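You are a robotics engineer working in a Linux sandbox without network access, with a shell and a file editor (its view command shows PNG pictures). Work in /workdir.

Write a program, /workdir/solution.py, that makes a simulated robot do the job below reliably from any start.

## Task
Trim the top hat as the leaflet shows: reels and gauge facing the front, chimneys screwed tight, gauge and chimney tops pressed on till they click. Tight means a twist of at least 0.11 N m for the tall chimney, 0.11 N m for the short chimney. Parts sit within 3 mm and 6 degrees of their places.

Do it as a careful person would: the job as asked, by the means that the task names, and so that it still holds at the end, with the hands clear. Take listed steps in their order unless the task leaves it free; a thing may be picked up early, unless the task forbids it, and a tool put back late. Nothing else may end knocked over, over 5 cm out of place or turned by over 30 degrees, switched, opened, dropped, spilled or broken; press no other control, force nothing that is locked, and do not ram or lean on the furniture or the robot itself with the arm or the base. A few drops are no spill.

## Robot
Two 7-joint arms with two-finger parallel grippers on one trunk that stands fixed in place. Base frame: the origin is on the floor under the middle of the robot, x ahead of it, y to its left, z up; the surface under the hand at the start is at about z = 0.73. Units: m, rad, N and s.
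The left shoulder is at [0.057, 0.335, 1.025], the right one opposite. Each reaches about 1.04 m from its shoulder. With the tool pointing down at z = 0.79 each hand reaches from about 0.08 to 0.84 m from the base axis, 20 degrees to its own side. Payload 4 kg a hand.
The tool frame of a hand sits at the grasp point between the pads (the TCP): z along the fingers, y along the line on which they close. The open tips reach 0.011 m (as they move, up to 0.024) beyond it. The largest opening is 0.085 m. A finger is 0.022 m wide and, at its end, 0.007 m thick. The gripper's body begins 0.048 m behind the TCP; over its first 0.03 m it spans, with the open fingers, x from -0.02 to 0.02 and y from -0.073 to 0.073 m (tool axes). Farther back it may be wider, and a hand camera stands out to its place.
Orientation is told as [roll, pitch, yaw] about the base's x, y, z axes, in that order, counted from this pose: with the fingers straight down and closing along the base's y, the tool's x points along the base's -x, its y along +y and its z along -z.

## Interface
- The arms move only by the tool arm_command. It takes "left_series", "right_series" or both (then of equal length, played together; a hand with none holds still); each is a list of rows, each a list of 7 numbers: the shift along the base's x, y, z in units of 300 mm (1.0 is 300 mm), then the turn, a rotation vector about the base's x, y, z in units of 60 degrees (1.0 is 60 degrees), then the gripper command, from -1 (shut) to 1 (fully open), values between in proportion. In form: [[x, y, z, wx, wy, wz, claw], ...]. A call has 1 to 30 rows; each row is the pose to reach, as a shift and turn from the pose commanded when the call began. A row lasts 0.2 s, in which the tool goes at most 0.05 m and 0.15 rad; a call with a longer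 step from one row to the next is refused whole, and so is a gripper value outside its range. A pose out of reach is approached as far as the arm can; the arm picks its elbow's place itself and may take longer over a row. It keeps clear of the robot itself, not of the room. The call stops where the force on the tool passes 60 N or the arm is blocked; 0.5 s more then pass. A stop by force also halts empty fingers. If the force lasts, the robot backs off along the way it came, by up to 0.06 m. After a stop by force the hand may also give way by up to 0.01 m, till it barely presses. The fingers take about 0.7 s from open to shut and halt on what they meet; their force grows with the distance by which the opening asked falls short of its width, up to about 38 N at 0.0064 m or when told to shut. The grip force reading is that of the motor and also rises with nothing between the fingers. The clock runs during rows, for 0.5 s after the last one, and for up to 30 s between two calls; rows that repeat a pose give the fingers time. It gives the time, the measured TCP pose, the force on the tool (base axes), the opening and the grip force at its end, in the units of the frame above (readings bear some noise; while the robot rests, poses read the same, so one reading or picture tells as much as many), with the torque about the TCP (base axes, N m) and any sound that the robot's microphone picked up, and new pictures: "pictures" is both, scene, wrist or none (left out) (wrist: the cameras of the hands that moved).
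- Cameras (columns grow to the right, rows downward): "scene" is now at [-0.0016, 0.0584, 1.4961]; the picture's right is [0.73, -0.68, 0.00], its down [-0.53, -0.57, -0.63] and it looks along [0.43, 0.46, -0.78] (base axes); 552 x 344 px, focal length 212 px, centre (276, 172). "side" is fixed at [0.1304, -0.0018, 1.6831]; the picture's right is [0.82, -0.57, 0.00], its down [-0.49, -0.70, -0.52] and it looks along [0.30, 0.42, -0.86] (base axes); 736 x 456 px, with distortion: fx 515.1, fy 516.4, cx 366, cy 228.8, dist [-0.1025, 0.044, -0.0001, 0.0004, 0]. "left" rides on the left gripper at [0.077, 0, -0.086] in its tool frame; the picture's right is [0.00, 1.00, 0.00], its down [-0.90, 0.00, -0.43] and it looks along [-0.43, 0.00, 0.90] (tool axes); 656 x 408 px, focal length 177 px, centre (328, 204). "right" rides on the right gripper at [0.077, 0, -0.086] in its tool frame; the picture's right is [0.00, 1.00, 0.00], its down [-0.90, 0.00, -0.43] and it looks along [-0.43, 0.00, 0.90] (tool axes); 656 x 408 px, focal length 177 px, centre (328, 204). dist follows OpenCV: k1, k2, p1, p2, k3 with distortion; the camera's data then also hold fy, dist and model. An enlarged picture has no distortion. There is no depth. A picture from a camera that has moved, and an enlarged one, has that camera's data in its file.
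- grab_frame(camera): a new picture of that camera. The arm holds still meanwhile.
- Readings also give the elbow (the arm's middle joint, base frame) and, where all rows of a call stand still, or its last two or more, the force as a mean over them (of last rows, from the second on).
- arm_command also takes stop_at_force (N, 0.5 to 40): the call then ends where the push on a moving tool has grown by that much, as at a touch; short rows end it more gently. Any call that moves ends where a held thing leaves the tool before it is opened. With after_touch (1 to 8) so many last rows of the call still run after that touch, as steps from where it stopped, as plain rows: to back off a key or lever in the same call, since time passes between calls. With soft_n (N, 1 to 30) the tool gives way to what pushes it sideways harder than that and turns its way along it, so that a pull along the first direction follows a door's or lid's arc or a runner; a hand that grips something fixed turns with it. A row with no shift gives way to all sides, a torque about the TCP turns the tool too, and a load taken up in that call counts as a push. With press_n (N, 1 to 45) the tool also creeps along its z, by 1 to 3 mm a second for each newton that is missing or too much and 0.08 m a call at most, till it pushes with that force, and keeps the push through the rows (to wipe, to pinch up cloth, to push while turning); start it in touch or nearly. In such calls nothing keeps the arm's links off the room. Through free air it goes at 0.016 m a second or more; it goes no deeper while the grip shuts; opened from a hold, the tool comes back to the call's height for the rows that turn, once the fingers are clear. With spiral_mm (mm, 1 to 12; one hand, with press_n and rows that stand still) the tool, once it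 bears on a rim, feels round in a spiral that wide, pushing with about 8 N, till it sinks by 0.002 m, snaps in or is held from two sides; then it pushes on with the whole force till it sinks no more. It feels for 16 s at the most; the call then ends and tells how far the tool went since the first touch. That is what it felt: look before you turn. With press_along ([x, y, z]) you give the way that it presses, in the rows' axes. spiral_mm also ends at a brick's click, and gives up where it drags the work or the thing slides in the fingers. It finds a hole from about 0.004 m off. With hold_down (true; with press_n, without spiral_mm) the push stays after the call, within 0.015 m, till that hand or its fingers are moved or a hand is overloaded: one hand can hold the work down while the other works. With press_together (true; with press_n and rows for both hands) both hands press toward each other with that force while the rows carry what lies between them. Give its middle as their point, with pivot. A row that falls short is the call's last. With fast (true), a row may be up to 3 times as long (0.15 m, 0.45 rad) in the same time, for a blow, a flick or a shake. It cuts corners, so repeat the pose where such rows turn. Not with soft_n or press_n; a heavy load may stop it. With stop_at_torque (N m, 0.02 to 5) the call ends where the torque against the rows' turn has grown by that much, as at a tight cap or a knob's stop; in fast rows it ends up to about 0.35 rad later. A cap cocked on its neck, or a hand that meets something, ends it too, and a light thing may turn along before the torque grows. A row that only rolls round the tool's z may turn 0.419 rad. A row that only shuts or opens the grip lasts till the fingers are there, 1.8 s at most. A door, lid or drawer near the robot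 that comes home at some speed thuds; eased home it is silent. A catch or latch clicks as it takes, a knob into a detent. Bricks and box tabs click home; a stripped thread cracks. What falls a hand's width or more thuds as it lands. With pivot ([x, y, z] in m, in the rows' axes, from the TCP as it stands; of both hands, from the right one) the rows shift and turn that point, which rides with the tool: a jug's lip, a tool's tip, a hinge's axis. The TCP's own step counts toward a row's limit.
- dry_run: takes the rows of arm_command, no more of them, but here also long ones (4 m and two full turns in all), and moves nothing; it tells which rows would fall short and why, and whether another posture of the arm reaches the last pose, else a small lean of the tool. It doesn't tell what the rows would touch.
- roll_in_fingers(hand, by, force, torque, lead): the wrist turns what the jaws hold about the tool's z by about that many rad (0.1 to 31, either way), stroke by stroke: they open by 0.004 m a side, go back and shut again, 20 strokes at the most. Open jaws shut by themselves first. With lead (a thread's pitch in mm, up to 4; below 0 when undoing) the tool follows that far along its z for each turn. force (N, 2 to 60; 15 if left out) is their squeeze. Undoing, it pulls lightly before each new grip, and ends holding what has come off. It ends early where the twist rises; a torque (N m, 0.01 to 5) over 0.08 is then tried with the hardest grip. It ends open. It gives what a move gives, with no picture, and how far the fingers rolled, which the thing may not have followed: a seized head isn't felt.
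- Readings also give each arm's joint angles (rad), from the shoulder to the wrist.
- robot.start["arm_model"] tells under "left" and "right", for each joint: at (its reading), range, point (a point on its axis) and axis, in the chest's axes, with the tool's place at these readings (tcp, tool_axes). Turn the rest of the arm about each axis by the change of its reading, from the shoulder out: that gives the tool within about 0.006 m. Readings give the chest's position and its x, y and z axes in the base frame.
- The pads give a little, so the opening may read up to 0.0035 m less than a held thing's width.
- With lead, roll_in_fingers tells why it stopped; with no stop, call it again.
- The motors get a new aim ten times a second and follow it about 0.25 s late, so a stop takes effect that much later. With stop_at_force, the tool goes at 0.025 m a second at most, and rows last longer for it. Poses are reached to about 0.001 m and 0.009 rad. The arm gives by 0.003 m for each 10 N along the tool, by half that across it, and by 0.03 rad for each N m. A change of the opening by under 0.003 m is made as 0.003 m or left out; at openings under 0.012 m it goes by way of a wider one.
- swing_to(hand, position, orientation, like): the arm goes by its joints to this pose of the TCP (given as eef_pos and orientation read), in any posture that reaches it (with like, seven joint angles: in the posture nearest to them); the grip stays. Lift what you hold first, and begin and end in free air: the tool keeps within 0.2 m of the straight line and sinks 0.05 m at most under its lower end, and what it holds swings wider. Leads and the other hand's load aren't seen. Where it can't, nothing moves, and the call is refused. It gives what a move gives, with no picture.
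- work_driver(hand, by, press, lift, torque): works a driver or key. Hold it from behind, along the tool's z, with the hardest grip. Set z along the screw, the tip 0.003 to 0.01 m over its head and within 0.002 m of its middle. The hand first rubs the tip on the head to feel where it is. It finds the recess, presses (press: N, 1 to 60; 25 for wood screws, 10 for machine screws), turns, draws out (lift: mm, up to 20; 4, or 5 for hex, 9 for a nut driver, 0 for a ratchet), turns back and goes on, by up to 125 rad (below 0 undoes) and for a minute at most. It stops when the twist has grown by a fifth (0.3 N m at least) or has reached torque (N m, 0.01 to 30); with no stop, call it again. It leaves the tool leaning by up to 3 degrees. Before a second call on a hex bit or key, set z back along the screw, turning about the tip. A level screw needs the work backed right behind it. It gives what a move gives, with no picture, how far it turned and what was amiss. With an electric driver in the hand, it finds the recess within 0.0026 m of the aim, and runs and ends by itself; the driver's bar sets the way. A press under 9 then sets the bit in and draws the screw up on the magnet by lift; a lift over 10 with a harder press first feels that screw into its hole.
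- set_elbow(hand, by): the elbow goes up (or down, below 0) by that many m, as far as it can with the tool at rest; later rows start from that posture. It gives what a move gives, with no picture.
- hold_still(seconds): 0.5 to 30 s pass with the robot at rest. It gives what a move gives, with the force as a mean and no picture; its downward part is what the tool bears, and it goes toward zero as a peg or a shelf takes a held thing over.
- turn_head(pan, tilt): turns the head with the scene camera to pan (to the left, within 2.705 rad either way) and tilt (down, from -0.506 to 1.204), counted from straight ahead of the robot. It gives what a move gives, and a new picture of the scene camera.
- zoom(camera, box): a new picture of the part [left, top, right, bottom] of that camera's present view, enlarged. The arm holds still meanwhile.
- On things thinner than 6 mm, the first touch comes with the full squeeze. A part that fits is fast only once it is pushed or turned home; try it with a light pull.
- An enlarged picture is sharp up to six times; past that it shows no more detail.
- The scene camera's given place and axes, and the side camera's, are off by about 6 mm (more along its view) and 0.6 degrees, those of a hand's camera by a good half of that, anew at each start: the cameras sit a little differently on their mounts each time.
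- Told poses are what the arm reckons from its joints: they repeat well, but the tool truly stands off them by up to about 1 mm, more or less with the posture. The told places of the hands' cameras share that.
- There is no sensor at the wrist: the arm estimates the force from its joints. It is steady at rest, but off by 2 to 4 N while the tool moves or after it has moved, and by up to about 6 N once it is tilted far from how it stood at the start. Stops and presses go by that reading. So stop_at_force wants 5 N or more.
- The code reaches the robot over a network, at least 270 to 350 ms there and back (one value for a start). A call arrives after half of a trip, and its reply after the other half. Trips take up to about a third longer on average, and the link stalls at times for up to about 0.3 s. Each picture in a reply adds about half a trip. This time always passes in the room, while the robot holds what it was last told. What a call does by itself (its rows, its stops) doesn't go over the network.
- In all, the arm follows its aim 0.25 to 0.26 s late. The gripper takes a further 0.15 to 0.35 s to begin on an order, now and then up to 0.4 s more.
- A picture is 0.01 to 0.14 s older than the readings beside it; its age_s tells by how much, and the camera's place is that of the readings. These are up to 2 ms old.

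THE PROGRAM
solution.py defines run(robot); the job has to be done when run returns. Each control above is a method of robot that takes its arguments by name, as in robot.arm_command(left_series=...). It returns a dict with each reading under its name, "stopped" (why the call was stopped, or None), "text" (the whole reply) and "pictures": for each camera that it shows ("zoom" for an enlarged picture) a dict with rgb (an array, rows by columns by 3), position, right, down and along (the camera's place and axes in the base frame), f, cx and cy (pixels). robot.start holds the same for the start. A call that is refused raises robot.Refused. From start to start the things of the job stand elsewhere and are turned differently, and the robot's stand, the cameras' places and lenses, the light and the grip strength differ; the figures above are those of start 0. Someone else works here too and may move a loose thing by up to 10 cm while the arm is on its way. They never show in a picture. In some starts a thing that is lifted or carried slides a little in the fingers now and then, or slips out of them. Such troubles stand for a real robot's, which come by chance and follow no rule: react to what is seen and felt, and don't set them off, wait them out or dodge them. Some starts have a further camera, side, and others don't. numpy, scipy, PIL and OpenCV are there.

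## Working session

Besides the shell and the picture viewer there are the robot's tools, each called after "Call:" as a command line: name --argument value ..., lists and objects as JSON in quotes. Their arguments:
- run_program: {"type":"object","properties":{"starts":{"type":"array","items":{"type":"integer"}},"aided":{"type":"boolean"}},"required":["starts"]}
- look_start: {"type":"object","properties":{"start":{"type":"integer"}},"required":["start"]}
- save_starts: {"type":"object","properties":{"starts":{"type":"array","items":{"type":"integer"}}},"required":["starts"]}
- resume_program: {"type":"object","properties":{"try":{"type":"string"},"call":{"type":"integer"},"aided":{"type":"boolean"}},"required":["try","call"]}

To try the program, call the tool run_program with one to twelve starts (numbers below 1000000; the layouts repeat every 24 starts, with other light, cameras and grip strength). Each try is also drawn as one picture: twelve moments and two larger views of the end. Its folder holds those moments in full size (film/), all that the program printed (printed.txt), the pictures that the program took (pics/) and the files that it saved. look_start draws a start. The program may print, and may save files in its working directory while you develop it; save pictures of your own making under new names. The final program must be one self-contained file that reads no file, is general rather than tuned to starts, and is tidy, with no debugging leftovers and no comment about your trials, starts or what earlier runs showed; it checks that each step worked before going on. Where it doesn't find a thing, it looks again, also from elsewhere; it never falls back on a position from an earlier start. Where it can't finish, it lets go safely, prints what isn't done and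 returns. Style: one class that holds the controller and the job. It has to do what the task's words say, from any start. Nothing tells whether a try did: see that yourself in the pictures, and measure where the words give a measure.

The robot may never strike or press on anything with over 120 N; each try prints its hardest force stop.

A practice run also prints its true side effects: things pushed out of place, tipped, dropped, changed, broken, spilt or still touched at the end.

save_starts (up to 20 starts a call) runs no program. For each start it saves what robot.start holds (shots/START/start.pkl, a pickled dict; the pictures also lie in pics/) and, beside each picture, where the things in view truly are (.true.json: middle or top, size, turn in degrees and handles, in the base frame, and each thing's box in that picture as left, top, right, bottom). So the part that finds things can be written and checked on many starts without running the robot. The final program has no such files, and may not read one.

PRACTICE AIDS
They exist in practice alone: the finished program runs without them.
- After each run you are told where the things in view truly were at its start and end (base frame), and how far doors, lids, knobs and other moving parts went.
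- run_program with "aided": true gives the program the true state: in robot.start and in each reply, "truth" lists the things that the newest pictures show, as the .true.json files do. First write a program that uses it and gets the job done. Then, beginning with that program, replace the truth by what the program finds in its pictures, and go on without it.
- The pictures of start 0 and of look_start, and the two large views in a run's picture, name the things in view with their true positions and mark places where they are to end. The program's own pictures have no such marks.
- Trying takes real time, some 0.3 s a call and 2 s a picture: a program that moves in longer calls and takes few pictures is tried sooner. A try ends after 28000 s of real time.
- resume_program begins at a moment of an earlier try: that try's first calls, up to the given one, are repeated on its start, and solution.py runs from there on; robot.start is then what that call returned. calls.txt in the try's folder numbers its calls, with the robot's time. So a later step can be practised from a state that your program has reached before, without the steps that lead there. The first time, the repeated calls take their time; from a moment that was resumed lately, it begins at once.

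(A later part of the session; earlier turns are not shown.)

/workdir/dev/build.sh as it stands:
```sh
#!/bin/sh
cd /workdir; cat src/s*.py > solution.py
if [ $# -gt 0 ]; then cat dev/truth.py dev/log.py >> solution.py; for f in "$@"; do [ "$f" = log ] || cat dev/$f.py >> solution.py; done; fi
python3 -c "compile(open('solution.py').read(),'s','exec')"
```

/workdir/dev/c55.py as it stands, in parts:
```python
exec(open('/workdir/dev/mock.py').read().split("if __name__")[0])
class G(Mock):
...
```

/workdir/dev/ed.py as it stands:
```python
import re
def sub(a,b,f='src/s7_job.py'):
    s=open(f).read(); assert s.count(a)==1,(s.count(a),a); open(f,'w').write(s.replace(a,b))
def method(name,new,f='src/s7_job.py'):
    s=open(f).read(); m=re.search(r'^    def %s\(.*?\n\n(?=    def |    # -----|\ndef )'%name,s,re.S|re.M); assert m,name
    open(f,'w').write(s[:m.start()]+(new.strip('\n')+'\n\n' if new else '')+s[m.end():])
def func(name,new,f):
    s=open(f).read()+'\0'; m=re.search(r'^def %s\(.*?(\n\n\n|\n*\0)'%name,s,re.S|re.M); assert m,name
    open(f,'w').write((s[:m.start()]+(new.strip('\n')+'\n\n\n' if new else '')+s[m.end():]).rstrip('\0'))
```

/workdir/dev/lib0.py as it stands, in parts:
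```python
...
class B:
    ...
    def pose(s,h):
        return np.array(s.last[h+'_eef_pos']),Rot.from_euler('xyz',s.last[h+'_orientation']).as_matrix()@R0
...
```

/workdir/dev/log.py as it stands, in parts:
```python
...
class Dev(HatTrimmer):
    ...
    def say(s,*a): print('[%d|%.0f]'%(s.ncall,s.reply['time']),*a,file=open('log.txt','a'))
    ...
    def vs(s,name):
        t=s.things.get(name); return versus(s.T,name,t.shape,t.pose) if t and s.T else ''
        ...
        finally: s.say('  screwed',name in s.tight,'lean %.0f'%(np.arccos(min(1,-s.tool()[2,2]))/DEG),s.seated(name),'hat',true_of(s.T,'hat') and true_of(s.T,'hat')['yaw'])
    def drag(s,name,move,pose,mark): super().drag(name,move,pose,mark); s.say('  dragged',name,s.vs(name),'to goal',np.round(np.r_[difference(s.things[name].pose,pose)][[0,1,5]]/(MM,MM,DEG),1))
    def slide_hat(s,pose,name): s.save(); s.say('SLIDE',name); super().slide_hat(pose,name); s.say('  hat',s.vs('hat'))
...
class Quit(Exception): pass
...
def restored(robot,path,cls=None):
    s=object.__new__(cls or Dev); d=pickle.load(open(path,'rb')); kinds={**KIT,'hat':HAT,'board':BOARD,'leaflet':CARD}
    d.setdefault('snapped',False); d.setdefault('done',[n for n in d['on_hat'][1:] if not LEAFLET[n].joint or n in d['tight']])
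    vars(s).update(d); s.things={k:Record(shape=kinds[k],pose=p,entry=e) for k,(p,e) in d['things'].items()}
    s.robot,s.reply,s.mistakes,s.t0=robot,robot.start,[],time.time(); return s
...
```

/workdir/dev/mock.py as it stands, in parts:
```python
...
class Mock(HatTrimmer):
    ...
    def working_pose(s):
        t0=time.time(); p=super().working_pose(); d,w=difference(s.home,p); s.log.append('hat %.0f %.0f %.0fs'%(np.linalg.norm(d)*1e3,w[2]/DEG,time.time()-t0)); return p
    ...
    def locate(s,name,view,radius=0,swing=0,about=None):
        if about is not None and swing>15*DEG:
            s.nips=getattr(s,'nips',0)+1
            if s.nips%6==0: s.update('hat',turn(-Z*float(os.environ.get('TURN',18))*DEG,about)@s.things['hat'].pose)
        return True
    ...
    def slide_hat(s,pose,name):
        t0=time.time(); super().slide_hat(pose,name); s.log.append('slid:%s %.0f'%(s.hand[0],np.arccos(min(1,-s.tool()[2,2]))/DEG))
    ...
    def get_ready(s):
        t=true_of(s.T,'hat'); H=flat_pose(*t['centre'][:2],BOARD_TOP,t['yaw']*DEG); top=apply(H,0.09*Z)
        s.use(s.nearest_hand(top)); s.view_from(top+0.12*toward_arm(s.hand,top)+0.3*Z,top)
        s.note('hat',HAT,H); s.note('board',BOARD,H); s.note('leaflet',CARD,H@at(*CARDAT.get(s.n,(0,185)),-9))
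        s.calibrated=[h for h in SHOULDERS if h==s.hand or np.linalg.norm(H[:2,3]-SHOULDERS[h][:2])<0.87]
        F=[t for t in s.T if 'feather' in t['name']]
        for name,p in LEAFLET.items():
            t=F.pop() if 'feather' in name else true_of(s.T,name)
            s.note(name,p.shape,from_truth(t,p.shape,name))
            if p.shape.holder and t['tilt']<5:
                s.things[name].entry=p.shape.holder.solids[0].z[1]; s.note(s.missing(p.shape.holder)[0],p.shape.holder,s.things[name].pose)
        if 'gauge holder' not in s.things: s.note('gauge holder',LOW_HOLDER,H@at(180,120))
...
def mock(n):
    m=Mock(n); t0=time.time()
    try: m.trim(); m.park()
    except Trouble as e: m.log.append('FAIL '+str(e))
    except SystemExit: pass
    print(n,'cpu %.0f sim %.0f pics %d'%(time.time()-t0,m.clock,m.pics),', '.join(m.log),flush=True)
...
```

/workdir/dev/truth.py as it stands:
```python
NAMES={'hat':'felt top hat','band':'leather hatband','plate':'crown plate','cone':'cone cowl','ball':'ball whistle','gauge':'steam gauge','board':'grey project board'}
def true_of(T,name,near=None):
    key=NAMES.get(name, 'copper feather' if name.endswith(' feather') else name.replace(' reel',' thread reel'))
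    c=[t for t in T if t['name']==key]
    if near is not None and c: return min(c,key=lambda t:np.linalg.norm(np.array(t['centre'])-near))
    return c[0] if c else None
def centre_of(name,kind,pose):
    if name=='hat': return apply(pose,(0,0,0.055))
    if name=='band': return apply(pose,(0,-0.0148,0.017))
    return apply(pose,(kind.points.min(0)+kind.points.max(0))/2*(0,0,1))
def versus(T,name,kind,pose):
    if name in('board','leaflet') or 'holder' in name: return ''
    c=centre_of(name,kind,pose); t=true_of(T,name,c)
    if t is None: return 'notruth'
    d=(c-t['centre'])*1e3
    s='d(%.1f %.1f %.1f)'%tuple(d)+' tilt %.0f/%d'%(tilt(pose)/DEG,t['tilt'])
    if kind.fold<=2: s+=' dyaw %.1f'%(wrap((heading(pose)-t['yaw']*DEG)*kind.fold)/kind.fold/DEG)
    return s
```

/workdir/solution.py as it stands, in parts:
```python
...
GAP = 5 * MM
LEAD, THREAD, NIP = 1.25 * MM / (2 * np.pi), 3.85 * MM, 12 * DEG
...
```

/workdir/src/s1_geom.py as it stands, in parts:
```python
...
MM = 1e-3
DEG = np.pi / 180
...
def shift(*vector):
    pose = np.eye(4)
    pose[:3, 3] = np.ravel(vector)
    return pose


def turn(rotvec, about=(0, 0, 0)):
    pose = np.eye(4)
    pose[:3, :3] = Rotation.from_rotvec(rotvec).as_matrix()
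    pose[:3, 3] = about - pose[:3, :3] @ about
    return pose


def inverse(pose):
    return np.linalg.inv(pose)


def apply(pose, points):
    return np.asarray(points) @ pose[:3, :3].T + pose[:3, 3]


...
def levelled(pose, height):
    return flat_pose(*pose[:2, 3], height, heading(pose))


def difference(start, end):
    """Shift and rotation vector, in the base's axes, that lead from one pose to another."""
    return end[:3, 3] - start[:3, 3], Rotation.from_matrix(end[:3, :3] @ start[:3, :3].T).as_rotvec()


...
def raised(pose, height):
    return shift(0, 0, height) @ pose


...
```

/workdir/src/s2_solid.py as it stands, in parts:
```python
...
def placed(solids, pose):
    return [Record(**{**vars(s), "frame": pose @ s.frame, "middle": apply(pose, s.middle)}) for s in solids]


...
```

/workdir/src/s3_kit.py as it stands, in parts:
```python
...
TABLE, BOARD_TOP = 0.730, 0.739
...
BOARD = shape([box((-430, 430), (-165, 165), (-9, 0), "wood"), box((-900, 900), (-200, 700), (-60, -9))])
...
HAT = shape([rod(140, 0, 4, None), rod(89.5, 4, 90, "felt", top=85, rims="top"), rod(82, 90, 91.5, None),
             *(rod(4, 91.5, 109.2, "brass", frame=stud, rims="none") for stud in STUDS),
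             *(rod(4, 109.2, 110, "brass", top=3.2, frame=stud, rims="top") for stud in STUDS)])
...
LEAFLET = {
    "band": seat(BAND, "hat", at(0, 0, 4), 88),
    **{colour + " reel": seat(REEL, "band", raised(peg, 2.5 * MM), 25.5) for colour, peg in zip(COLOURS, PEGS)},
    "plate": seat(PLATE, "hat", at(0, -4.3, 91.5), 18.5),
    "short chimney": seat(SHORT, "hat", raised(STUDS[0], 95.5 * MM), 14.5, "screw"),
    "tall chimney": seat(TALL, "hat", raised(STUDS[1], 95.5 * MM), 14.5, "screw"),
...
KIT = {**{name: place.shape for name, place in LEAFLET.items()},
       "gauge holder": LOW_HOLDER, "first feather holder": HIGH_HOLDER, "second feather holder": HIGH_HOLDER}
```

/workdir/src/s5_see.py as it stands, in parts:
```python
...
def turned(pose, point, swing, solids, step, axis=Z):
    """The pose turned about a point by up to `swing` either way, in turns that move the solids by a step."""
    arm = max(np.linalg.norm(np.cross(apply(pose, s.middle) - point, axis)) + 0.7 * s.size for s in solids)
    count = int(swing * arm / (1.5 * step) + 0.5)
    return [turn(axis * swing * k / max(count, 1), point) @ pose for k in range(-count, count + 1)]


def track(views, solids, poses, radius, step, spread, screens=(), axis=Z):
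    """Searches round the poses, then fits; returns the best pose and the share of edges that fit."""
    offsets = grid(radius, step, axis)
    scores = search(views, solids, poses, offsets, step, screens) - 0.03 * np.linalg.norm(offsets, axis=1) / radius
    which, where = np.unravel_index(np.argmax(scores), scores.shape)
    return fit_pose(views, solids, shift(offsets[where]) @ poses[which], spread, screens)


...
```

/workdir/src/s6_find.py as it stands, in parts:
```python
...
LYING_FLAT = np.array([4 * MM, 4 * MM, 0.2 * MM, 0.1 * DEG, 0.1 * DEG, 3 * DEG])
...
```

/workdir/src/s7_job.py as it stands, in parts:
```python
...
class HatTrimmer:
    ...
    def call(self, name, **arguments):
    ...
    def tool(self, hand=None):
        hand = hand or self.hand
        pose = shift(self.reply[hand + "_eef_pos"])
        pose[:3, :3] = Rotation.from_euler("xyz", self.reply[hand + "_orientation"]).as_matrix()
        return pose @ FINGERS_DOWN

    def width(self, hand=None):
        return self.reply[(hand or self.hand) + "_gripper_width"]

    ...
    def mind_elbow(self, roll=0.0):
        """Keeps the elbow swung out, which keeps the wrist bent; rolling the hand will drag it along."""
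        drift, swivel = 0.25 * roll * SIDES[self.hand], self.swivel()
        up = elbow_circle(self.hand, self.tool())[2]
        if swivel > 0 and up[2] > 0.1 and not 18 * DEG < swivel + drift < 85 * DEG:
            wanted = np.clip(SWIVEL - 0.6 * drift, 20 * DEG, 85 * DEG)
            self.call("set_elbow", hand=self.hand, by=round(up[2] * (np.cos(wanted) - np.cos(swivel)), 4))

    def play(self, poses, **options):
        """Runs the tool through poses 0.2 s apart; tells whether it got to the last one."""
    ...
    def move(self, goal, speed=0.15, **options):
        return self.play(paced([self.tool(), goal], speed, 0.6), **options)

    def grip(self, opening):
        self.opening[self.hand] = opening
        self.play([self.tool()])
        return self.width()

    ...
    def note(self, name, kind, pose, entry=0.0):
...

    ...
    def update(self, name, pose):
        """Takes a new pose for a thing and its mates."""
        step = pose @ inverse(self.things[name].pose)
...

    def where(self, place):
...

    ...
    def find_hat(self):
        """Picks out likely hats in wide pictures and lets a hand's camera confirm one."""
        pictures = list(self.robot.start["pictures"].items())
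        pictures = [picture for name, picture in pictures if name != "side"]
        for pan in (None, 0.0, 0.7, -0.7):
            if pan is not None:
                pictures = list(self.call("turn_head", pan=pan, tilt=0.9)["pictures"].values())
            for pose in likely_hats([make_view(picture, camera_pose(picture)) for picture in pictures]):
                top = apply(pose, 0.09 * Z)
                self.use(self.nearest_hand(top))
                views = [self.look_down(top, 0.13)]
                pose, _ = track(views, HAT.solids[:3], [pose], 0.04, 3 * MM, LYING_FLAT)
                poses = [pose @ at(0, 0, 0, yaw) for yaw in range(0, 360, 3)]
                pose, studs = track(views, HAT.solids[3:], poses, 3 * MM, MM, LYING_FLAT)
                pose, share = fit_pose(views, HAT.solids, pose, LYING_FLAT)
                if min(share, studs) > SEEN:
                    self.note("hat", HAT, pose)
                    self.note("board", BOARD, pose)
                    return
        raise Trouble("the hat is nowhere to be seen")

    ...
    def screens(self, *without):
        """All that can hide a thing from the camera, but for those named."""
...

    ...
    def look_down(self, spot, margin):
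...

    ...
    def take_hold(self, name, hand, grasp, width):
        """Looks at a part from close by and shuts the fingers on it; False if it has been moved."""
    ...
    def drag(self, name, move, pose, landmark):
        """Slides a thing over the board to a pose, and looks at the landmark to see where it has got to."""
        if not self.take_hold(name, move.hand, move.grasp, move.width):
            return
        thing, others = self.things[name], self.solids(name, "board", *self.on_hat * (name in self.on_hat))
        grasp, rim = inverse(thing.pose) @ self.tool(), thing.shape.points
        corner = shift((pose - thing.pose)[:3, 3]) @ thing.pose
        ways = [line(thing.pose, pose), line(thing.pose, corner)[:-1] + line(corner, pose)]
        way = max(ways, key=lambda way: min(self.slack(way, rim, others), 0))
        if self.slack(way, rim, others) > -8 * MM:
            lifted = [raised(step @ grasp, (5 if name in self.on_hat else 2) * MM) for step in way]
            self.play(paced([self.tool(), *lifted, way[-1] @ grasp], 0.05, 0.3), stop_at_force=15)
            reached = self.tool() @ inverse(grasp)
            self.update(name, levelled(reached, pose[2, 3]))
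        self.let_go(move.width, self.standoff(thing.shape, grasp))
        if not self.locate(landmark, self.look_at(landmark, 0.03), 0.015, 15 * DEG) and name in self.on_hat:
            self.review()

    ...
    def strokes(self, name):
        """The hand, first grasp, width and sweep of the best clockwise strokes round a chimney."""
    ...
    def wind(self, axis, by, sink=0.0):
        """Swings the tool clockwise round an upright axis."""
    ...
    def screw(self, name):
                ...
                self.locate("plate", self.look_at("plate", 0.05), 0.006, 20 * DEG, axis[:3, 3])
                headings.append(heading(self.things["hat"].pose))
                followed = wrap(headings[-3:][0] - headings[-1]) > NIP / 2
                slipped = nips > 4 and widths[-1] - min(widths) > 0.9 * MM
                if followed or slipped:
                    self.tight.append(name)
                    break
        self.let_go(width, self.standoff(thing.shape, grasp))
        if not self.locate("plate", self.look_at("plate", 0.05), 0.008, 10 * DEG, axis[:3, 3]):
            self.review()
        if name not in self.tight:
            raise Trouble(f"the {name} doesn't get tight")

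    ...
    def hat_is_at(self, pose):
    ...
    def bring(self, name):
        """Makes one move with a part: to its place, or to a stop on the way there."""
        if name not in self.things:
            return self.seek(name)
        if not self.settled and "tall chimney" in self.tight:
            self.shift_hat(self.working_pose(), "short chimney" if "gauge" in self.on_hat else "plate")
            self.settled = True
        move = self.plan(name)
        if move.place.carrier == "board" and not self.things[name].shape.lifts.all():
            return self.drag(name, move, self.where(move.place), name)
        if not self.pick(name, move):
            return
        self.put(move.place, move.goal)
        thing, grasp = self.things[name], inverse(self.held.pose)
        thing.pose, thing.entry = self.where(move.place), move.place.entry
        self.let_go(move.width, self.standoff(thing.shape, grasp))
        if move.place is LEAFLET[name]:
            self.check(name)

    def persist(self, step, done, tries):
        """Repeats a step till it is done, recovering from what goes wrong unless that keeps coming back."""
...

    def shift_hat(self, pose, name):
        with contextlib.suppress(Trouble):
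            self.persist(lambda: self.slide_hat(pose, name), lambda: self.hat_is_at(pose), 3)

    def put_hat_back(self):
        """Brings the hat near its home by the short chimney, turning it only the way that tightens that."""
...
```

```bash
cd /workdir; cat > /tmp/e2.py <<'EOF'
exec(open('/workdir/dev/ed.py').read())
method('review','''    def spot_hat(self):
        self.locate("hat", self.look_down(apply(self.things["hat"].pose, 0.09 * Z), 0.22), 0.11, 30 * DEG)

    def review(self):
        """Finds the hat anew, and the board if that has gone with it; tells whether they have been moved."""
        hat, board = self.things["hat"].pose, self.things["board"].pose
        self.spot_hat()
        if self.hat_is_at(hat):
            return False
        step = self.things["hat"].pose @ inverse(hat)
        self.home, self.settled = step @ self.home, False
        loose = [name for name in self.things if name in KIT and name not in (*self.on_hat, self.held and self.held.name)]
        if loose:
            solids = placed(self.solids(*(set(self.things) - set(loose))), inverse(board))
            spot = np.median([self.things[name].pose[:3, 3] for name in loose], 0)
            view = self.look_down((spot + apply(step, spot)) / 2, 0.22)
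            (_, stayed), (pose, went) = (
                track([view], solids, turned(pose, pose[:3, 3], 2 * DEG, solids, 2 * MM), 6 * MM, 2 * MM, LYING_FLAT,
                      self.screens(*loose)) for pose in (board, step @ board))
            for name in ("board", *loose) if went > stayed else ():
                self.things[name].pose = levelled(pose, BOARD_TOP) @ inverse(board) @ self.things[name].pose
        return True
''')
sub('''10 * DEG, axis[:3, 3]):
            self.review()''','''10 * DEG, axis[:3, 3]):
            self.spot_hat()''')
sub('''and name in self.on_hat:
            self.review()''','''and name in self.on_hat:
            self.spot_hat()''')
sub('''                    self.note("board", BOARD, pose)
''','''                    self.note("board", BOARD, pose)
                    self.home = pose
''')
sub('''            self.shift_hat(self.working_pose(), "short chimney" if "gauge" in self.on_hat else "plate")
            self.settled = True
''','''            return self.shift_hat(self.working_pose(), "short chimney" if "gauge" in self.on_hat else "plate")
''')
method('shift_hat','''    def shift_hat(self, pose, name):
        self.settled = True
        with contextlib.suppress(Trouble):
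            self.persist(lambda: self.slide_hat(pose, name), lambda: self.hat_is_at(pose) or not self.settled, 3)
''')
f='dev/log.py'
sub('''    def drag(s,name,move''','''    def wind(s,axis,by,sink=0.0):
        super().wind(axis,by,sink); r=s.reply
        if by>0: s.say('  wind %.0f w %.1f F %s Mz %.2f'%(by/DEG,s.width()*1e3,np.round(r[s.hand+'_wrist_force']).astype(int),r[s.hand+'_moment'][2]))
    def review(s):
        n0=len(SHARES); b=s.things['board'].pose; r=super().review(); s.say('  REVIEW',r,*['%.2f'%x for x in SHARES[n0:]],'board',np.round(np.r_[difference(b,s.things['board'].pose)][[0,1,5]]/(MM,MM,DEG),1),*[k+' '+s.vs(k) for k in ('gauge','left feather') if r and k in s.things]); return r
    def drag(s,name,move''',f)
sub("d.setdefault('snapped',False);","d.setdefault('snapped',False); d.setdefault('settled','cone' in d['on_hat']);",f)
sub('''s.note('hat',HAT,H); s.note('board',BOARD,H);''','''s.note('hat',HAT,H); s.home=H; s.note('board',BOARD,H);''','dev/mock.py')
EOF
python3 /tmp/e2.py; dev/build.sh; seq 0 11 | OMP_NUM_THREADS=1 xargs -P2 -n1 python3 dev/mock.py 2>&1 | sed -e 's/ban.*screw/... screw/' | cut -c1-330; grep -n "BRING\|TROUBLE\|SCREW" runs/042_start76/log.txt | cut -c1-80 | sed -n 8,40p; ls runs/042_start76/ | grep state | tr '\n' ' '
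```

```text
0 cpu 12 sim 564 pics 91 ... screw:l 0 sw210 0s, hat 0 0 1s, slid:l 0, cone:l 0/0, press:l 0, ball:l 0/0, press:l 0, gaue:l 0/0, press:l 0, rigr:l 0/0, lefr:l 10/10v
1 cpu 15 sim 588 pics 94 ... screw:l 0 sw210 0s, hat 0 0 1s, slid:l 0, cone:l 0/0, press:l 0, ball:l 0/0, press:l 0, gaue:l 0/0, press:l 0, rigr:l 0/0, lefr:l 10/10v
2 cpu 13 sim 630 pics 97 ... screw:l 30 sw120 0s, hat 0 24 1s, slid:l 10, cone:l 15/15, press:l 10, ball:l 15/15, press:l 10, gaue:r 30/30, press:l 10, rigr:r 20/20, lefr:r 0/0(stop w2), lefr:l 40/40, slid:l 15
3 cpu 13 sim 658 pics 99 ... screw:r 30 sw105 0s, hat 0 24 1s, slid:r 10, cone:r 15/15, press:r 20, ball:r 15/15, press:r 10, gaue:r 10/10, press:r 10, rigr:r 10/10, lefr:r 0/0(stop w2), lefr:l 40/40, slid:r 15
4 cpu 12 sim 669 pics 97 ... screw:l 30 sw75 0s, hat 0 24 1s, slid:l 20, cone:l 30/30, press:l 20, ball:l 15/15, press:l 20, gaue:r 30/30, press:l 10, rigr:r 30/30, lefr:r 0/0(stop w2), lefr:l 40/40, slid:l 30
5 cpu 13 sim 674 pics 97 ... screw:l 30 sw90 0s, hat 0 24 1s, slid:l 10, cone:l 15/15, press:l 20, ball:l 15/15, press:l 20, gaue:r 20/20, press:l 10, rigr:r 20/20, lefr:r 0/0(stop w2), lefr:l 40/40, slid:l 30
6 cpu 13 sim 581 pics 93 ... screw:l 0 sw210 0s, hat 0 0 1s, slid:l 0, cone:l 17/45v, press:l 0, ball:l 15/15, press:l 0, gaue:l 0/0, press:l 0, rigr:l 0/0, lefr:l 10/10v
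7 cpu 16 sim 611 pics 96 ... screw:l 0 sw210 0s, hat 0 0 1s, slid:l 0, cone:l 30/30, press:l 0, ball:l 0/0, press:l 0, gaue:l 0/0, press:l 0, rigr:l 0/0, lefr:l 10/10v
8 cpu 15 sim 691 pics 102 ... screw:l 30 sw90 0s, hat 0 24 0s, slid:l 10, cone:l 15/15, press:l 20, ball:l 15/15, press:l 20, gaue:r 20/20, press:l 10, rigr:r 20/20, lefr:r 0/0(stop w2), lefr:l 40/40, slid:l 30
9 cpu 20 sim 581 pics 93 ... screw:l 0 sw210 0s, hat 0 0 1s, slid:l 0, cone:l 15/15, travel 3s, travel 4s, press:l 0, ball:l 0/0, press:l 0, gaue:l 0/0, press:l 0, rigr:l 0/0, lefr:l 10/10v
10 cpu 13 sim 700 pics 99 ... screw:r 30 sw75 0s, hat 0 24 1s, slid:r 20, cone:r 30/30, press:l 20, ball:r 15/15, press:r 20, gaue:r 20/20, press:l 10, rigr:r 20/20, lefr:r 0/0(stop w2), lefr:l 40/40, slid:l 30
11 cpu 15 sim 622 pics 98 ... screw:l 0 sw210 0s, hat 0 0 1s, slid:l 0, cone:l 0/0, press:l 0, ball:l 0/0, press:l 0, gaue:l 0/0(stop w38) 2s, gaue:l 30/60v(stop w38), gaue:l 0/0, press:l 0, rigr:l 0/0, lefr:l 10/10
86:[150|331] BRING short chimney
96:[165|358] SCREW short chimney
113:[241|534] BRING tall chimney
123:[256|564] SCREW tall chimney
141:[353|772] BRING cone
155:[378|815] BRING ball
169:[403|854] BRING gauge
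173:[407|867] BRING gauge
176:[410|879] TROUBLE the gauge isn't where it was
177:[410|879] BRING gauge
211:[548|1361] BRING gauge
214:[551|1379] BRING gauge
217:[557|1388] TROUBLE the fingers didn't get hold of the gauge
218:[557|1388] BRING gauge
235:[592|1456] BRING right feather
238:[595|1464] TROUBLE the right feather isn't where it was
239:[595|1464] BRING right feather
242:[601|1474] BRING right feather
253:[615|1501] BRING left feather
254:[615|1501] TROUBLE no way to bring the left feather to its place
255:[615|1501] BRING left feather
258:[621|1511] BRING left feather
259:[621|1511] TROUBLE no way to bring the left feather to its place
260:[621|1511] BRING left feather
263:[627|1523] BRING left feather
264:[627|1523] TROUBLE no way to bring the left feather to its place
265:[627|1523] BRING left feather
268:[633|1537] BRING left feather
269:[633|1537] TROUBLE no way to bring the left feather to its place
state_104_2473.pkl state_119_2733.pkl state_134_2999.pkl state_150_3311.pkl state_165_3580.pkl state_241_5338.pkl state_256_5644.pkl state_344_7529.pkl state_353_7716.pkl state_368_7991.pkl state_378_8148.pkl state_393_8384.pkl state_403_8542.pkl state_407_8674.pkl state_410_8789.pkl state_43_1169.pkl state_548_13610.pkl state_551_13788.pkl state_557_13877.pkl state_575_14281.pkl state_592_14558.pkl state_595_14638.pkl state_59_1625.pkl state_601_14738.pkl state_615_15009.pkl state_621_15114.pkl state_627_15234.pkl state_633_15367.pkl state_74_1923.pkl state_89_2196.pkl 
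```

```bash
cd /workdir; cat > dev/x10.py <<'EOF'

_fit=Dev.fit
def _f(s,name):
    if name in s.done: return
    if name=='tall chimney':
        st=shift(0.035,-0.03,0)
        for k,t in s.things.items():
            if k!='leaflet': t.pose=st@t.pose
        s.home=st@s.home; s.say('FAKE board')
    if name=='cone':
        s.settled=True; st=shift(-0.03,0.03,0)@turn(Z*0.15,s.things['hat'].pose[:3,3]); s.update('hat',st@s.things['hat'].pose); s.home=st@s.home; s.say('FAKE hat')
    if name=='ball': raise Quit('done')
    _fit(s,name)
Dev.fit=_f
EOF
dev/build.sh log x10
```

```text
(no output)
```

Call:
resume_program --try "042_start73" --call 181 --aided true

```text
start 73: the program ran to its end; ended at 1000 s after 258 calls; force stops 0; side effects: none; picture: runs/044_start73/film.png
truly, at the start (base frame, m): felt top hat middle [0.431, 0.545, 0.794], turned -90.0 degrees; leather hatband middle [0.437, 0.915, 0.756], turned -33.0 degrees; red thread reel middle [0.292, 0.268, 0.757], turned -25.0 degrees; yellow thread reel middle [0.306, 0.395, 0.757], turned -90.0 degrees; green thread reel middle [0.311, 0.215, 0.757], turned -90.0 degrees; blue thread reel middle [0.306, 0.335, 0.757], turned -90.0 degrees; purple thread reel middle [0.366, 0.24, 0.757], turned -90.0 degrees; copper feather middle [0.556, 0.29, 0.8], turned -90.0 degrees; copper feather middle [0.556, 0.23, 0.8], turned -90.0 degrees; crown plate middle [0.456, 0.34, 0.748], turned -4.0 degrees; tall chimney middle [0.491, 0.22, 0.773], turned -90.0 degrees; cone cowl middle [0.376, 0.151, 0.751], turned -67.0 degrees; short chimney middle [0.438, 0.213, 0.752], turned -130.0 degrees; ball whistle middle [0.439, 0.148, 0.752], turned -165.0 degrees; steam gauge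 middle [0.551, 0.365, 0.769], turned -90.0 degrees; grey project board middle [0.431, 0.545, 0.746], turned -90.0 degrees
truly, at the end (base frame, m): felt top hat middle [0.425, 0.547, 0.793], turned -92.0 degrees; leather hatband middle [0.409, 0.549, 0.76], turned -92.0 degrees; red thread reel middle [0.356, 0.639, 0.764], turned 73.0 degrees; yellow thread reel middle [0.323, 0.601, 0.764], turned -10.0 degrees; green thread reel middle [0.31, 0.552, 0.764], turned 17.0 degrees; blue thread reel middle [0.32, 0.501, 0.764], turned 41.0 degrees; purple thread reel middle [0.351, 0.461, 0.764], turned -113.0 degrees; copper feather middle [0.556, 0.29, 0.8], turned -90.0 degrees; copper feather middle [0.556, 0.23, 0.8], turned -90.0 degrees; crown plate middle [0.421, 0.546, 0.838], turned -91.0 degrees; tall chimney middle [0.442, 0.58, 0.866], turned -39.0 degrees; cone cowl middle [0.442, 0.58, 0.902], turned -18.0 degrees; short chimney middle [0.44, 0.512, 0.855], turned -55.0 degrees; ball whistle middle [0.439, 0.148, 0.752], turned -165.0 degrees; steam gauge middle [0.55, 0.365, 0.769], turned -90.0 degrees; grey project board middle [0.43, 0.545, 0.746], turned -90.0 degrees
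resumed from /workdir/runs/042_start73/state_181_4381.pkl 438.4
FAILED done
real 1705 s, sim 1000 s, pictures 143
```

```bash
cd /workdir; cut -c1-170 runs/044_start73/log.txt
```

```text
[181|438] SCREW short chimney
[185|450]   locate v69 short chimney True 0.71 0.71 0.71 moved [ 2.9 -2.5  0. ] 0.1 err d(0.6 0.3 0.4) tilt 0/0
[189|463]   wind 185 w 27.6 F [1 0 5] Mz 0.07
[194|479]   wind 185 w 26.9 F [-1 -2  5] Mz 0.02
[199|496]   wind 185 w 26.9 F [-1  0  2] Mz -0.03
[204|511]   wind 185 w 26.4 F [0 3 4] Mz -0.09
[209|527]   wind 185 w 26.9 F [0 0 4] Mz 0.03
[214|543]   wind 185 w 26.4 F [0 2 4] Mz -0.12
[215|543]   locate v70 plate True 0.59 0.59 0.62 moved [-0.3  0.5  0. ] -0.7 err d(-0.0 0.7 0.0) tilt 0/0 dyaw 0.5 yaws [-90.0, 103.0, -90.0]
[216|546]   wind 12 w 26.9 F [2 0 4] Mz -0.03
[217|546]   locate v71 plate True 0.58 0.58 0.64 moved [0.3 0.7 0. ] -0.1 err d(-0.7 1.4 0.0) tilt 0/0 dyaw 0.4 yaws [-90.0, 92.0, -90.0]
[218|549]   wind 12 w 26.9 F [2 0 4] Mz 0.00
[219|549]   locate v72 plate True 0.60 0.60 0.70 moved [-0.2 -0.1  0. ] -0.1 err d(0.2 1.3 0.0) tilt 0/0 dyaw 0.3 yaws [-90.0, 80.0, -90.0]
[224|563]   wind 12 w 27.6 F [-1  1  5] Mz -0.09
[225|563]   locate v73 plate True 0.65 0.65 0.75 moved [ 0.5 -2.2  0. ] -0.1 err d(-0.3 0.0 0.0) tilt 0/0 dyaw 0.2 yaws [-90.0, 67.0, -90.0]
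[226|566]   wind 12 w 26.9 F [ 0 -2  3] Mz -0.02
[227|566]   locate v74 plate True 0.66 0.66 0.78 moved [ 0.3 -0.6  0. ] -0.1 err d(-0.0 -0.5 0.0) tilt 0/0 dyaw 0.2 yaws [-90.0, 50.0, -90.0]
[228|569]   wind 12 w 26.9 F [ 1 -2  4] Mz -0.10
[229|569]   locate v75 plate True 0.63 0.63 0.68 moved [-0.6 -0.   0. ] 0.4 err d(-0.6 -0.5 0.0) tilt 0/0 dyaw 0.6 yaws [-91.0, 38.0, -90.0]
[230|572]   wind 12 w 26.9 F [1 1 6] Mz -0.14
[231|572]   locate v76 plate True 0.61 0.61 0.65 moved [-0.7 -0.1  0. ] 0.0 err d(-1.3 -0.6 0.0) tilt 0/0 dyaw 0.6 yaws [-91.0, 26.0, -90.0]
[232|575]   wind 12 w 26.9 F [ 0 -2  6] Mz -0.02
[233|575]   locate v77 plate True 0.57 0.57 0.62 moved [-0.3 -0.3  0. ] -0.4 err d(-1.7 -0.9 0.0) tilt 0/0 dyaw 0.3 yaws [-91.0, 14.0, -90.0]
[234|578]   wind 12 w 26.9 F [ 3 -2  2] Mz -0.14
[235|578]   locate v78 plate True 0.53 0.54 0.57 moved [-0.3  0.5  0. ] 0.2 err d(-2.0 -0.4 0.0) tilt 0/0 dyaw 0.5 yaws [-91.0, 2.0, -90.0]
[236|582]   wind 12 w 26.9 F [ 3 -3  5] Mz -0.02
[237|582]   locate v79 plate True 0.44 0.43 0.55 moved [-0.2  0.3  0. ] 0.1 err d(-2.3 -0.0 0.0) tilt 0/0 dyaw 0.6 yaws [-91.0, -10.0, -90.0]
[238|585]   wind 12 w 26.9 F [ 2 -1  4] Mz 0.00
[239|585]   locate v80 plate True 0.42 0.41 0.52 moved [-0.1  0.   0. ] -0.1 err d(-1.4 0.0 1.0) tilt 0/0 dyaw 0.5 yaws [-91.0, -22.0, -90.0]
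[240|588]   wind 12 w 26.9 F [ 3 -3  4] Mz -0.09
[241|588]   locate v81 plate True 0.42 0.49 0.36 moved [-0.5  2.4  0. ] -1.2 err d(-2.9 1.4 1.0) tilt 0/0 dyaw -0.7 yaws [-91.0, -34.0, -90.0]
[242|591]   wind 12 w 26.9 F [ 1 -2  2] Mz 0.02
[243|591]   locate v82 plate True 0.54 0.54 0.27 moved [-0.3  0.8  0. ] -0.2 err d(-3.2 2.3 1.0) tilt 0/0 dyaw -0.9 yaws [-91.0, -46.0, -90.0]
[244|594]   wind 12 w 27.1 F [ 0 -2  3] Mz 0.24
[245|594]   locate v83 plate True 0.55 0.55 0.20 moved [0.6 0.9 0. ] -0.5 err d(-2.6 2.2 1.0) tilt 0/0 dyaw -0.5 yaws [-92.0, -56.0, -90.0]
[246|597]   wind 12 w 28.1 F [-2 -3  0] Mz -0.03
[247|597]   locate v84 plate True 0.55 0.55 0.17 moved [ 1.2 -0.2  0. ] -0.9 err d(-2.4 3.0 0.0) tilt 0/0 dyaw -1.4 yaws [-93.0, -57.0, -90.0]
[250|602]   locate v85 plate True 0.51 0.51 0.25 moved [0.9 0.2 0. ] -0.1 err d(-1.5 3.3 1.0) tilt 0/0 dyaw -1.5 yaws [-93.0, -57.0, -90.0]
[250|602]   screwed True lean 0 TRUE in hat [ 34  16 117] foot 94 yaw 36 tilt 0 hat -93.0
[250|602] FAKE board
[250|602] BRING tall chimney
[250|602] PLAN tall chimney left lean 0/0 w 27.5  0.2s
[252|607]   locate v86 tall chimney False 0.03 0.15 moved [0. 0. 0.] 0.0 err d(36.6 -29.0 0.0) tilt 0/0
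[254|611]   locate v87 hat True 0.13 0.65 0.72 moved [-35.5  29.3   0. ] 0.2 err d(-1.6 1.3 1.0) tilt 0/0 dyaw 0.0
[257|619]   REVIEW True 0.13 0.65 0.72 0.10 0.64 board [-34.4  30.4  -0.1] gauge d(-0.9 0.6 0.1) tilt 0/0 dyaw -0.7 left feather d(0.4 0.4 0.2) tilt 0/0 dyaw 3.8
[257|619] TROUBLE the hat has been moved
[257|619] BRING tall chimney
[257|619] PLAN tall chimney left lean 0/0 w 27.5  0.2s
[259|623]   locate v89 tall chimney True 0.77 0.77 moved [-2.  -0.4 -0. ] 0.0 err d(-0.5 0.9 0.2) tilt 0/0
[262|630]   grip 27.6
[263|630]   ref v90 SLID [-0.1  0.  -0. ] true-est tool [1.  0.  0.2] tilt 0/0
[266|638]   inhand v91  true-est tool [0.2 0.2 0. ] tilt 0/0
[267|638]   locate v92 hat True 0.52 0.51 0.59 moved [ 2.6 -1.   0. ] 0.5 err d(1.0 0.2 1.0) tilt 0/0 dyaw 0.5
[269|646]   put: above goal [-0.1 -0.6  2.6]
[272|650]   locate v93 hat True 0.62 0.62 0.84 moved [0.2 0.8 0. ] -0.0 err d(0.2 1.0 1.0) tilt 0/0 dyaw 0.5
[272|650]   seating v93 tall chimney True 0.65 0.65 0.45 TRUE in hat [-34  16 132] foot 98 yaw 45 tilt 0
[272|650] SCREW tall chimney
[275|657]   locate v94 tall chimney True 0.57 0.57 0.68 moved [ 0.8 -1.9  0. ] 0.7 err d(0.2 -0.6 1.4) tilt 0/0
[279|672]   wind 185 w 27.6 F [0 3 1] Mz -0.05
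[284|688]   wind 185 w 26.9 F [2 4 5] Mz -0.09
[289|704]   wind 185 w 26.9 F [0 2 4] Mz 0.11
[294|720]   wind 185 w 26.9 F [2 3 7] Mz -0.03
[299|736]   wind 185 w 26.4 F [-2  4  4] Mz -0.05
[304|753]   wind 185 w 26.4 F [0 4 3] Mz -0.06
[305|753]   locate v95 plate True 0.52 0.52 0.72 moved [-0.2  1.5  0. ] -2.8 err d(-0.1 0.6 1.0) tilt 0/0 dyaw 0.1 yaws [-95.0, -58.0, -64.0]
[306|756]   wind 12 w 26.4 F [0 3 3] Mz -0.03
[307|756]   locate v96 plate True 0.50 0.50 0.59 moved [-0.   0.3  0. ] -0.3 err d(-0.2 -0.1 1.0) tilt 0/0 dyaw -0.2 yaws [-95.0, -58.0, -76.0]
[308|760]   wind 12 w 26.4 F [1 3 3] Mz -0.13
[309|760]   locate v97 plate True 0.51 0.51 0.66 moved [-0.3  0.1  0. ] 0.1 err d(-0.4 0.0 1.0) tilt 0/0 dyaw -0.1 yaws [-95.0, -58.0, -88.0]
[314|774]   wind 12 w 26.9 F [2 2 4] Mz -0.07
[315|774]   locate v98 plate True 0.56 0.56 0.44 moved [-1.5 -0.7  0. ] 0.6 err d(-1.9 -1.7 1.0) tilt 0/0 dyaw 0.5 yaws [-95.0, -58.0, -106.0]
[316|777]   wind 12 w 26.9 F [1 3 7] Mz -0.06
[317|777]   locate v99 plate True 0.54 0.54 0.41 moved [-0.7  0.9  0. ] -0.0 err d(-2.6 -1.8 1.0) tilt 0/0 dyaw 0.4 yaws [-95.0, -58.0, -118.0]
[318|780]   wind 12 w 26.9 F [0 3 6] Mz -0.13
[319|780]   locate v100 plate True 0.55 0.55 0.39 moved [0.2 0.6 0. ] -0.0 err d(-2.4 -1.2 1.0) tilt 0/0 dyaw 0.4 yaws [-95.0, -58.0, -130.0]
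[320|784]   wind 12 w 26.9 F [2 4 5] Mz -0.07
[321|784]   locate v101 plate True 0.55 0.55 0.42 moved [0.3 0.6 0. ] -0.0 err d(-2.1 -0.6 1.0) tilt 0/0 dyaw 0.4 yaws [-95.0, -58.0, -142.0]
[322|787]   wind 12 w 26.9 F [2 6 3] Mz -0.09
[323|787]   locate v102 plate True 0.57 0.57 0.44 moved [0.1 0.1 0. ] -0.1 err d(-2.0 -0.5 1.0) tilt 0/0 dyaw 0.3 yaws [-95.0, -58.0, -154.0]
[324|790]   wind 12 w 26.4 F [1 3 4] Mz -0.04
[325|790]   locate v103 plate True 0.57 0.57 0.51 moved [ 0.5 -0.6  0. ] -0.2 err d(-2.5 -1.0 1.0) tilt 0/0 dyaw 0.1 yaws [-95.0, -58.0, -166.0]
[326|793]   wind 12 w 26.4 F [1 4 4] Mz -0.01
[327|793]   locate v104 plate True 0.58 0.58 0.48 moved [0.6 0.2 0. ] -0.0 err d(-1.9 -0.9 1.0) tilt 0/0 dyaw 0.0 yaws [-95.0, -58.0, -178.0]
[328|797]   wind 12 w 26.4 F [3 5 5] Mz -0.10
[329|797]   locate v105 plate True 0.48 0.48 0.38 moved [ 0.1 -0.1  0. ] 0.0 err d(-1.8 -0.0 1.0) tilt 0/0 dyaw 0.1 yaws [-95.0, -59.0, 169.0]
[330|800]   wind 12 w 26.4 F [1 5 4] Mz -0.09
[331|800]   locate v106 plate True 0.47 0.47 0.50 moved [ 1.1 -1.1  0. ] 0.9 err d(-0.7 -0.1 1.0) tilt 0/0 dyaw 1.0 yaws [-95.0, -59.0, 157.0]
[332|803]   wind 12 w 26.4 F [1 6 5] Mz -0.02
[333|803]   locate v107 plate True 0.46 0.46 0.46 moved [ 0.2 -0.8  0. ] -0.1 err d(-0.5 -1.0 1.0) tilt 0/0 dyaw 0.9 yaws [-95.0, -59.0, 146.0]
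[334|806]   wind 12 w 26.4 F [0 4 6] Mz 0.01
[335|806]   locate v108 plate True 0.48 0.48 0.41 moved [-0.4 -1.   0. ] -0.3 err d(-0.9 -0.9 1.0) tilt 0/0 dyaw 1.6 yaws [-95.0, -59.0, 133.0]
[336|810]   wind 12 w 26.9 F [1 4 6] Mz -0.13
[337|810]   locate v109 plate True 0.45 0.45 0.42 moved [-0.6 -0.5  0. ] -0.4 err d(-1.5 -0.4 1.0) tilt 0/0 dyaw 1.2 yaws [-96.0, -59.0, 121.0]
[338|813]   wind 12 w 26.4 F [1 4 3] Mz -0.03
[339|813]   locate v110 plate True 0.53 0.53 0.58 moved [0.3 0.6 0. ] -1.0 err d(-0.2 0.2 1.0) tilt 0/0 dyaw 0.1 yaws [-96.0, -59.0, 109.0]
[340|816]   wind 12 w 26.9 F [2 3 5] Mz -0.10
[341|816]   locate v111 plate True 0.50 0.50 0.64 moved [ 0.3 -0.4  0. ] -0.3 err d(0.1 -0.1 1.0) tilt 0/0 dyaw -0.2 yaws [-96.0, -59.0, 98.0]
[342|819]   wind 12 w 26.9 F [4 4 2] Mz 0.06
[343|819]   locate v112 plate True 0.52 0.52 0.69 moved [-0.3  0.1  0. ] -0.0 err d(-0.2 -0.1 1.0) tilt 0/0 dyaw -0.2 yaws [-96.0, -59.0, 86.0]
[344|823]   wind 12 w 26.9 F [2 2 4] Mz -0.06
[345|823]   locate v113 plate True 0.48 0.48 0.58 moved [-0.5 -0.5  0. ] -0.5 err d(0.3 -0.5 1.0) tilt 0/0 dyaw -0.6 yaws [-96.0, -59.0, 74.0]
[346|826]   wind 12 w 26.9 F [3 3 4] Mz -0.04
[347|826]   locate v114 plate True 0.45 0.45 0.56 moved [-0.8  0.2  0. ] -0.2 err d(0.5 -0.4 1.0) tilt 0/0 dyaw -0.9 yaws [-96.0, -60.0, 62.0]
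[352|840]   wind 12 w 27.6 F [1 2 7] Mz 0.01
[353|840]   locate v115 plate True 0.55 0.55 0.40 moved [-1.9  0.   0. ] 0.6 err d(-2.4 -1.3 1.0) tilt 0/0 dyaw -0.2 yaws [-96.0, -60.0, 49.0]
[354|844]   wind 12 w 27.6 F [2 3 6] Mz -0.15
[355|844]   locate v116 plate True 0.56 0.56 0.39 moved [0.2 1.1 0. ] -0.1 err d(-2.2 -1.2 1.0) tilt 0/0 dyaw -0.3 yaws [-96.0, -60.0, 36.0]
[356|847]   wind 12 w 27.6 F [1 1 5] Mz -0.10
[357|847]   locate v117 plate True 0.56 0.57 0.41 moved [-0.   0.8  0. ] -0.0 err d(-2.3 -1.4 2.0) tilt 0/0 dyaw -0.4 yaws [-96.0, -60.0, 23.0]
[358|850]   wind 12 w 26.9 F [0 1 3] Mz -0.05
[359|850]   locate v118 plate True 0.57 0.57 0.43 moved [-0.   0.8  0. ] -0.7 err d(-2.3 -0.6 2.0) tilt 0/0 dyaw -0.0 yaws [-97.0, -61.0, 2.0]
[360|854]   wind 12 w 26.9 F [3 3 6] Mz -0.07
[361|854]   locate v119 plate True 0.56 0.56 0.47 moved [0.3 0.6 0. ] -0.2 err d(-3.1 -1.0 2.0) tilt 0/0 dyaw -0.2 yaws [-97.0, -61.0, -9.0]
[364|860]   locate v120 plate True 0.50 0.49 0.25 moved [ 0.2 -0.4  0. ] -0.3 err d(-2.9 -1.4 2.0) tilt 0/0 dyaw 0.5 yaws [-98.0, -61.0, -10.0]
[364|860] TROUBLE the tall chimney doesn't get tight
[364|860]   screwed False lean 0 TRUE in hat [-34  15 127] foot 93 yaw 88 tilt 0 hat -98.0
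[364|860] SCREW tall chimney
[366|864]   locate v121 tall chimney True 0.57 0.57 0.65 moved [2.6 0.3 0. ] -0.0 err d(0.9 -0.0 2.5) tilt 0/0
[370|875]   wind 12 w 27.6 F [1 2 4] Mz -0.24
[371|875]   locate v122 plate True 0.56 0.56 0.39 moved [-0.8  0.7  0. ] -0.2 err d(-2.1 -1.4 2.0) tilt 0/0 dyaw 0.3 yaws [-98.0, -61.0, -13.0]
[372|878]   wind 12 w 26.9 F [-1  4  8] Mz -0.12
[373|878]   locate v123 plate True 0.58 0.58 0.41 moved [-0.1  1.   0. ] 0.1 err d(-2.3 -1.4 2.0) tilt 0/0 dyaw 0.4 yaws [-98.0, -61.0, -17.0]
[374|881]   wind 12 w 26.9 F [0 3 3] Mz -0.11
[375|881]   locate v124 plate True 0.56 0.56 0.44 moved [0.4 0.6 0. ] -0.1 err d(-1.9 -0.7 2.0) tilt 0/0 dyaw 0.3 yaws [-98.0, -61.0, -27.0]
[376|885]   wind 12 w 26.9 F [2 5 1] Mz -0.09
[377|885]   locate v125 plate True 0.58 0.58 0.44 moved [0.8 0.2 0. ] -0.2 err d(-2.1 -0.5 2.0) tilt 0/0 dyaw 1.2 yaws [-98.0, -61.0, -39.0]
[378|888]   wind 12 w 26.9 F [1 4 6] Mz 0.26
[379|888]   locate v126 plate True 0.53 0.53 0.45 moved [ 0.2 -0.1  0. ] -0.3 err d(-1.9 -0.6 2.0) tilt 0/0 dyaw 0.9 yaws [-99.0, -62.0, -49.0]
[380|891]   wind 12 w 28.1 F [-1  1  3] Mz 0.36
[381|891]   locate v127 plate True 0.53 0.53 0.52 moved [1.3 0.1 0. ] -1.7 err d(-1.6 -0.5 2.0) tilt 0/0 dyaw 0.2 yaws [-100.0, -63.0, -50.0]
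[384|896]   locate v128 plate True 0.49 0.49 0.76 moved [2.4 0.5 0. ] -0.3 err d(-0.2 -0.1 2.0) tilt 0/0 dyaw -0.1 yaws [-100.0, -64.0, -50.0]
[384|896]   screwed True lean 0 TRUE in hat [-33  16 127] foot 93 yaw 50 tilt 0 hat -100.0
[384|896] FAKE hat
[384|896] BRING cone
[384|896] PLAN cone left lean 0/0 w 34.0  0.2s
[386|902]   locate v129 cone True 0.93 0.93 moved [-1.7 -0.4 -0. ] 0.0 err d(-0.7 -0.0 0.2) tilt 0/0
[389|908]   grip 33.6
[390|908]   ref v130 SLID [-0.1 -0.  -0. ] true-est tool [0.8 0.4 0.2] tilt 0/0
[393|915]   inhand v131  true-est tool [0.4 0.1 0.9] tilt 0/0
[394|915]   locate v132 tall chimney False 0.09 0.12 moved [0. 0. 0.] 0.0 err d(-33.5 33.8 3.5) tilt 0/0
[396|920]   locate v133 hat True 0.14 0.68 0.62 moved [ 26.6 -28.6   0. ] -8.9 err d(-1.3 1.5 1.0) tilt 0/0 dyaw -0.1
[399|930]   REVIEW True 0.14 0.68 0.62 0.66 0.10 board [0. 0. 0.] gauge d(0.1 1.6 0.1) tilt 0/0 dyaw -0.7 left feather d(0.4 1.4 0.2) tilt 0/0 dyaw 3.8
[399|930] TROUBLE the hat has been moved
[401|934]   inhand v135  true-est tool [ 0.8  0.3 -0.2] tilt 0/0
[403|938]   put: above goal [ 0.9 -0.1  0.3]
[405|941] BRING cone
[405|941] SLIDE plate
[407|947]   locate v136 plate True 0.53 0.53 0.72 moved [ 2.8 -2.   0. ] 0.6 err d(-0.7 -0.6 2.0) tilt 0/0 dyaw 0.1
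[410|953]   grip 18.7
[414|958]   locate v137 plate True 0.52 0.52 0.69 moved [-1.2 -0.3  0. ] -0.4 err d(-0.3 -0.8 2.0) tilt 0/0 dyaw 0.0
[414|958]   dragged plate d(-0.3 -0.8 2.0) tilt 0/0 dyaw 0.0 to goal [0.5 0.5 0.4]
[414|958]   hat d(1.1 -0.9 1.0) tilt 0/0 dyaw 0.3
[414|958] BRING cone
[414|958] PLAN cone left lean 0/0 w 34.0  0.2s
[416|963]   locate v138 cone True 0.93 0.93 moved [ 0. -0.  0.] -0.0 err d(-0.4 0.2 0.0) tilt 0/0
[419|969]   grip 33.6
[420|969]   ref v139 SLID [-0.1 -0.  -0. ] true-est tool [0.4 0.3 0. ] tilt 0/0
[423|976]   inhand v140  true-est tool [1.  0.4 0.6] tilt 0/0
[424|976]   locate v141 tall chimney True 0.56 0.56 0.58 moved [0.4 1.2 0. ] 0.2 err d(0.5 1.1 2.5) tilt 0/0
[426|982]     arm_command stopped: stopped in row 6 (left hand): the force on the tool changed by as much as was asked; the commanded pose now lies on the row's line, as 
[427|983]     arm_command stopped: stopped in row 2 (left hand): the force on the tool changed by as much as was asked; the commanded pose now lies on the row's line, as 
[428|985]   put: above goal [-0.6 -0.8 -0.8]
[431|988]   locate v142 tall chimney True 0.58 0.58 0.53 moved [-0.5 -0.3  0. ] -0.1 err d(0.0 0.8 2.5) tilt 0/0
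[431|988]   seating v142 cone True 0.85 0.85 0.44 TRUE in hat [-34  16 164] foot 152 yaw 73 tilt 0
[431|988] PRESS cone
[433|990]   locate v143 cone True 0.61 0.61 0.83 moved [-0.3 -0.3  0. ] -0.2 err d(-0.2 -0.5 2.0) tilt 0/0
[438|998]     arm_command stopped: None F [-0.6 -1.6 16.8] ['heard: snap']
[439|1000]   pressed lean 1 True
```

```bash
cd /workdir; cat > dev/x11.py <<'EOF'

def _screw(s,name):
    thing=s.things[name]; hand,grasp,width,sweep=s.strokes(name); s.tw=[0]
    s.take_hold(name,hand,grasp,width)
    axis,angle=thing.pose,0.0; thing.pose=s.where(LEAFLET[name]); tot=0
    def truth():
        s.call('zoom',camera=hand,box=[200,100,460,260]); t=true_of(s.fresh,name); h=true_of(s.fresh,'hat'); p=true_of(s.fresh,'plate')
        return t and h and ((t['yaw']-h['yaw']+180)%360-180,h['yaw'],t['foot_top_z'][0],p and p['foot_top_z'][0],h['foot_top_z'])
    def regrip():
        s.grip(width+2*GAP); HatTrimmer.wind(s,axis,-angle); s.mind_elbow(angle/2); s.move(axis@grasp); s.grip(0)
    for k in range(5):
        if k: regrip()
        by=205*DEG; HatTrimmer.wind(s,axis,by,LEAD*by+BEARING); axis=raised(axis,-LEAD*by); angle=by; tot+=by
    regrip(); angle=0; s.move(raised(s.tool(),-2*MM)); s.say('start',truth())
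    T=0.08; stops=0
    for n in range(46):
        if angle>sweep-12*DEG: regrip(); angle=0; s.move(raised(s.tool(),-2*MM)); s.say('regrip')
        t0=s.tool()
        s.play([turn(-Z*2*DEG*k,axis[:3,3])@t0 for k in range(1,7)],stop_at_torque=T)
        r=s.reply; by=-difference(t0,s.tool())[1][2]; angle+=by; tot+=by
        s.say('T %.2f'%T,'STOP' if r['stopped'] else '    ','by %.1f tot %.2f'%(by/DEG,tot/2/np.pi),'Mz %.2f Fz %.0f w %.1f'%(r[hand+'_moment'][2],r[hand+'_wrist_force'][2],s.width()*1e3),truth() if n%5==4 else '')
        stops=stops+1 if r['stopped'] else 0
        if stops==2: T+=0.05 if T<0.3 else 0.1; stops=0
        if tot>3.62*2*np.pi: break
    s.say('end',truth())
    raise Quit('done')
Dev.screw=_screw
_c=Dev.call
def _call(s,name,**a):
    if 'stop_at_torque' in a: s.ncall+=1; return HatTrimmer.call(s,name,**a)
    return _c(s,name,**a)
Dev.call=_call
EOF
dev/build.sh log x11
```

```text
(no output)
```

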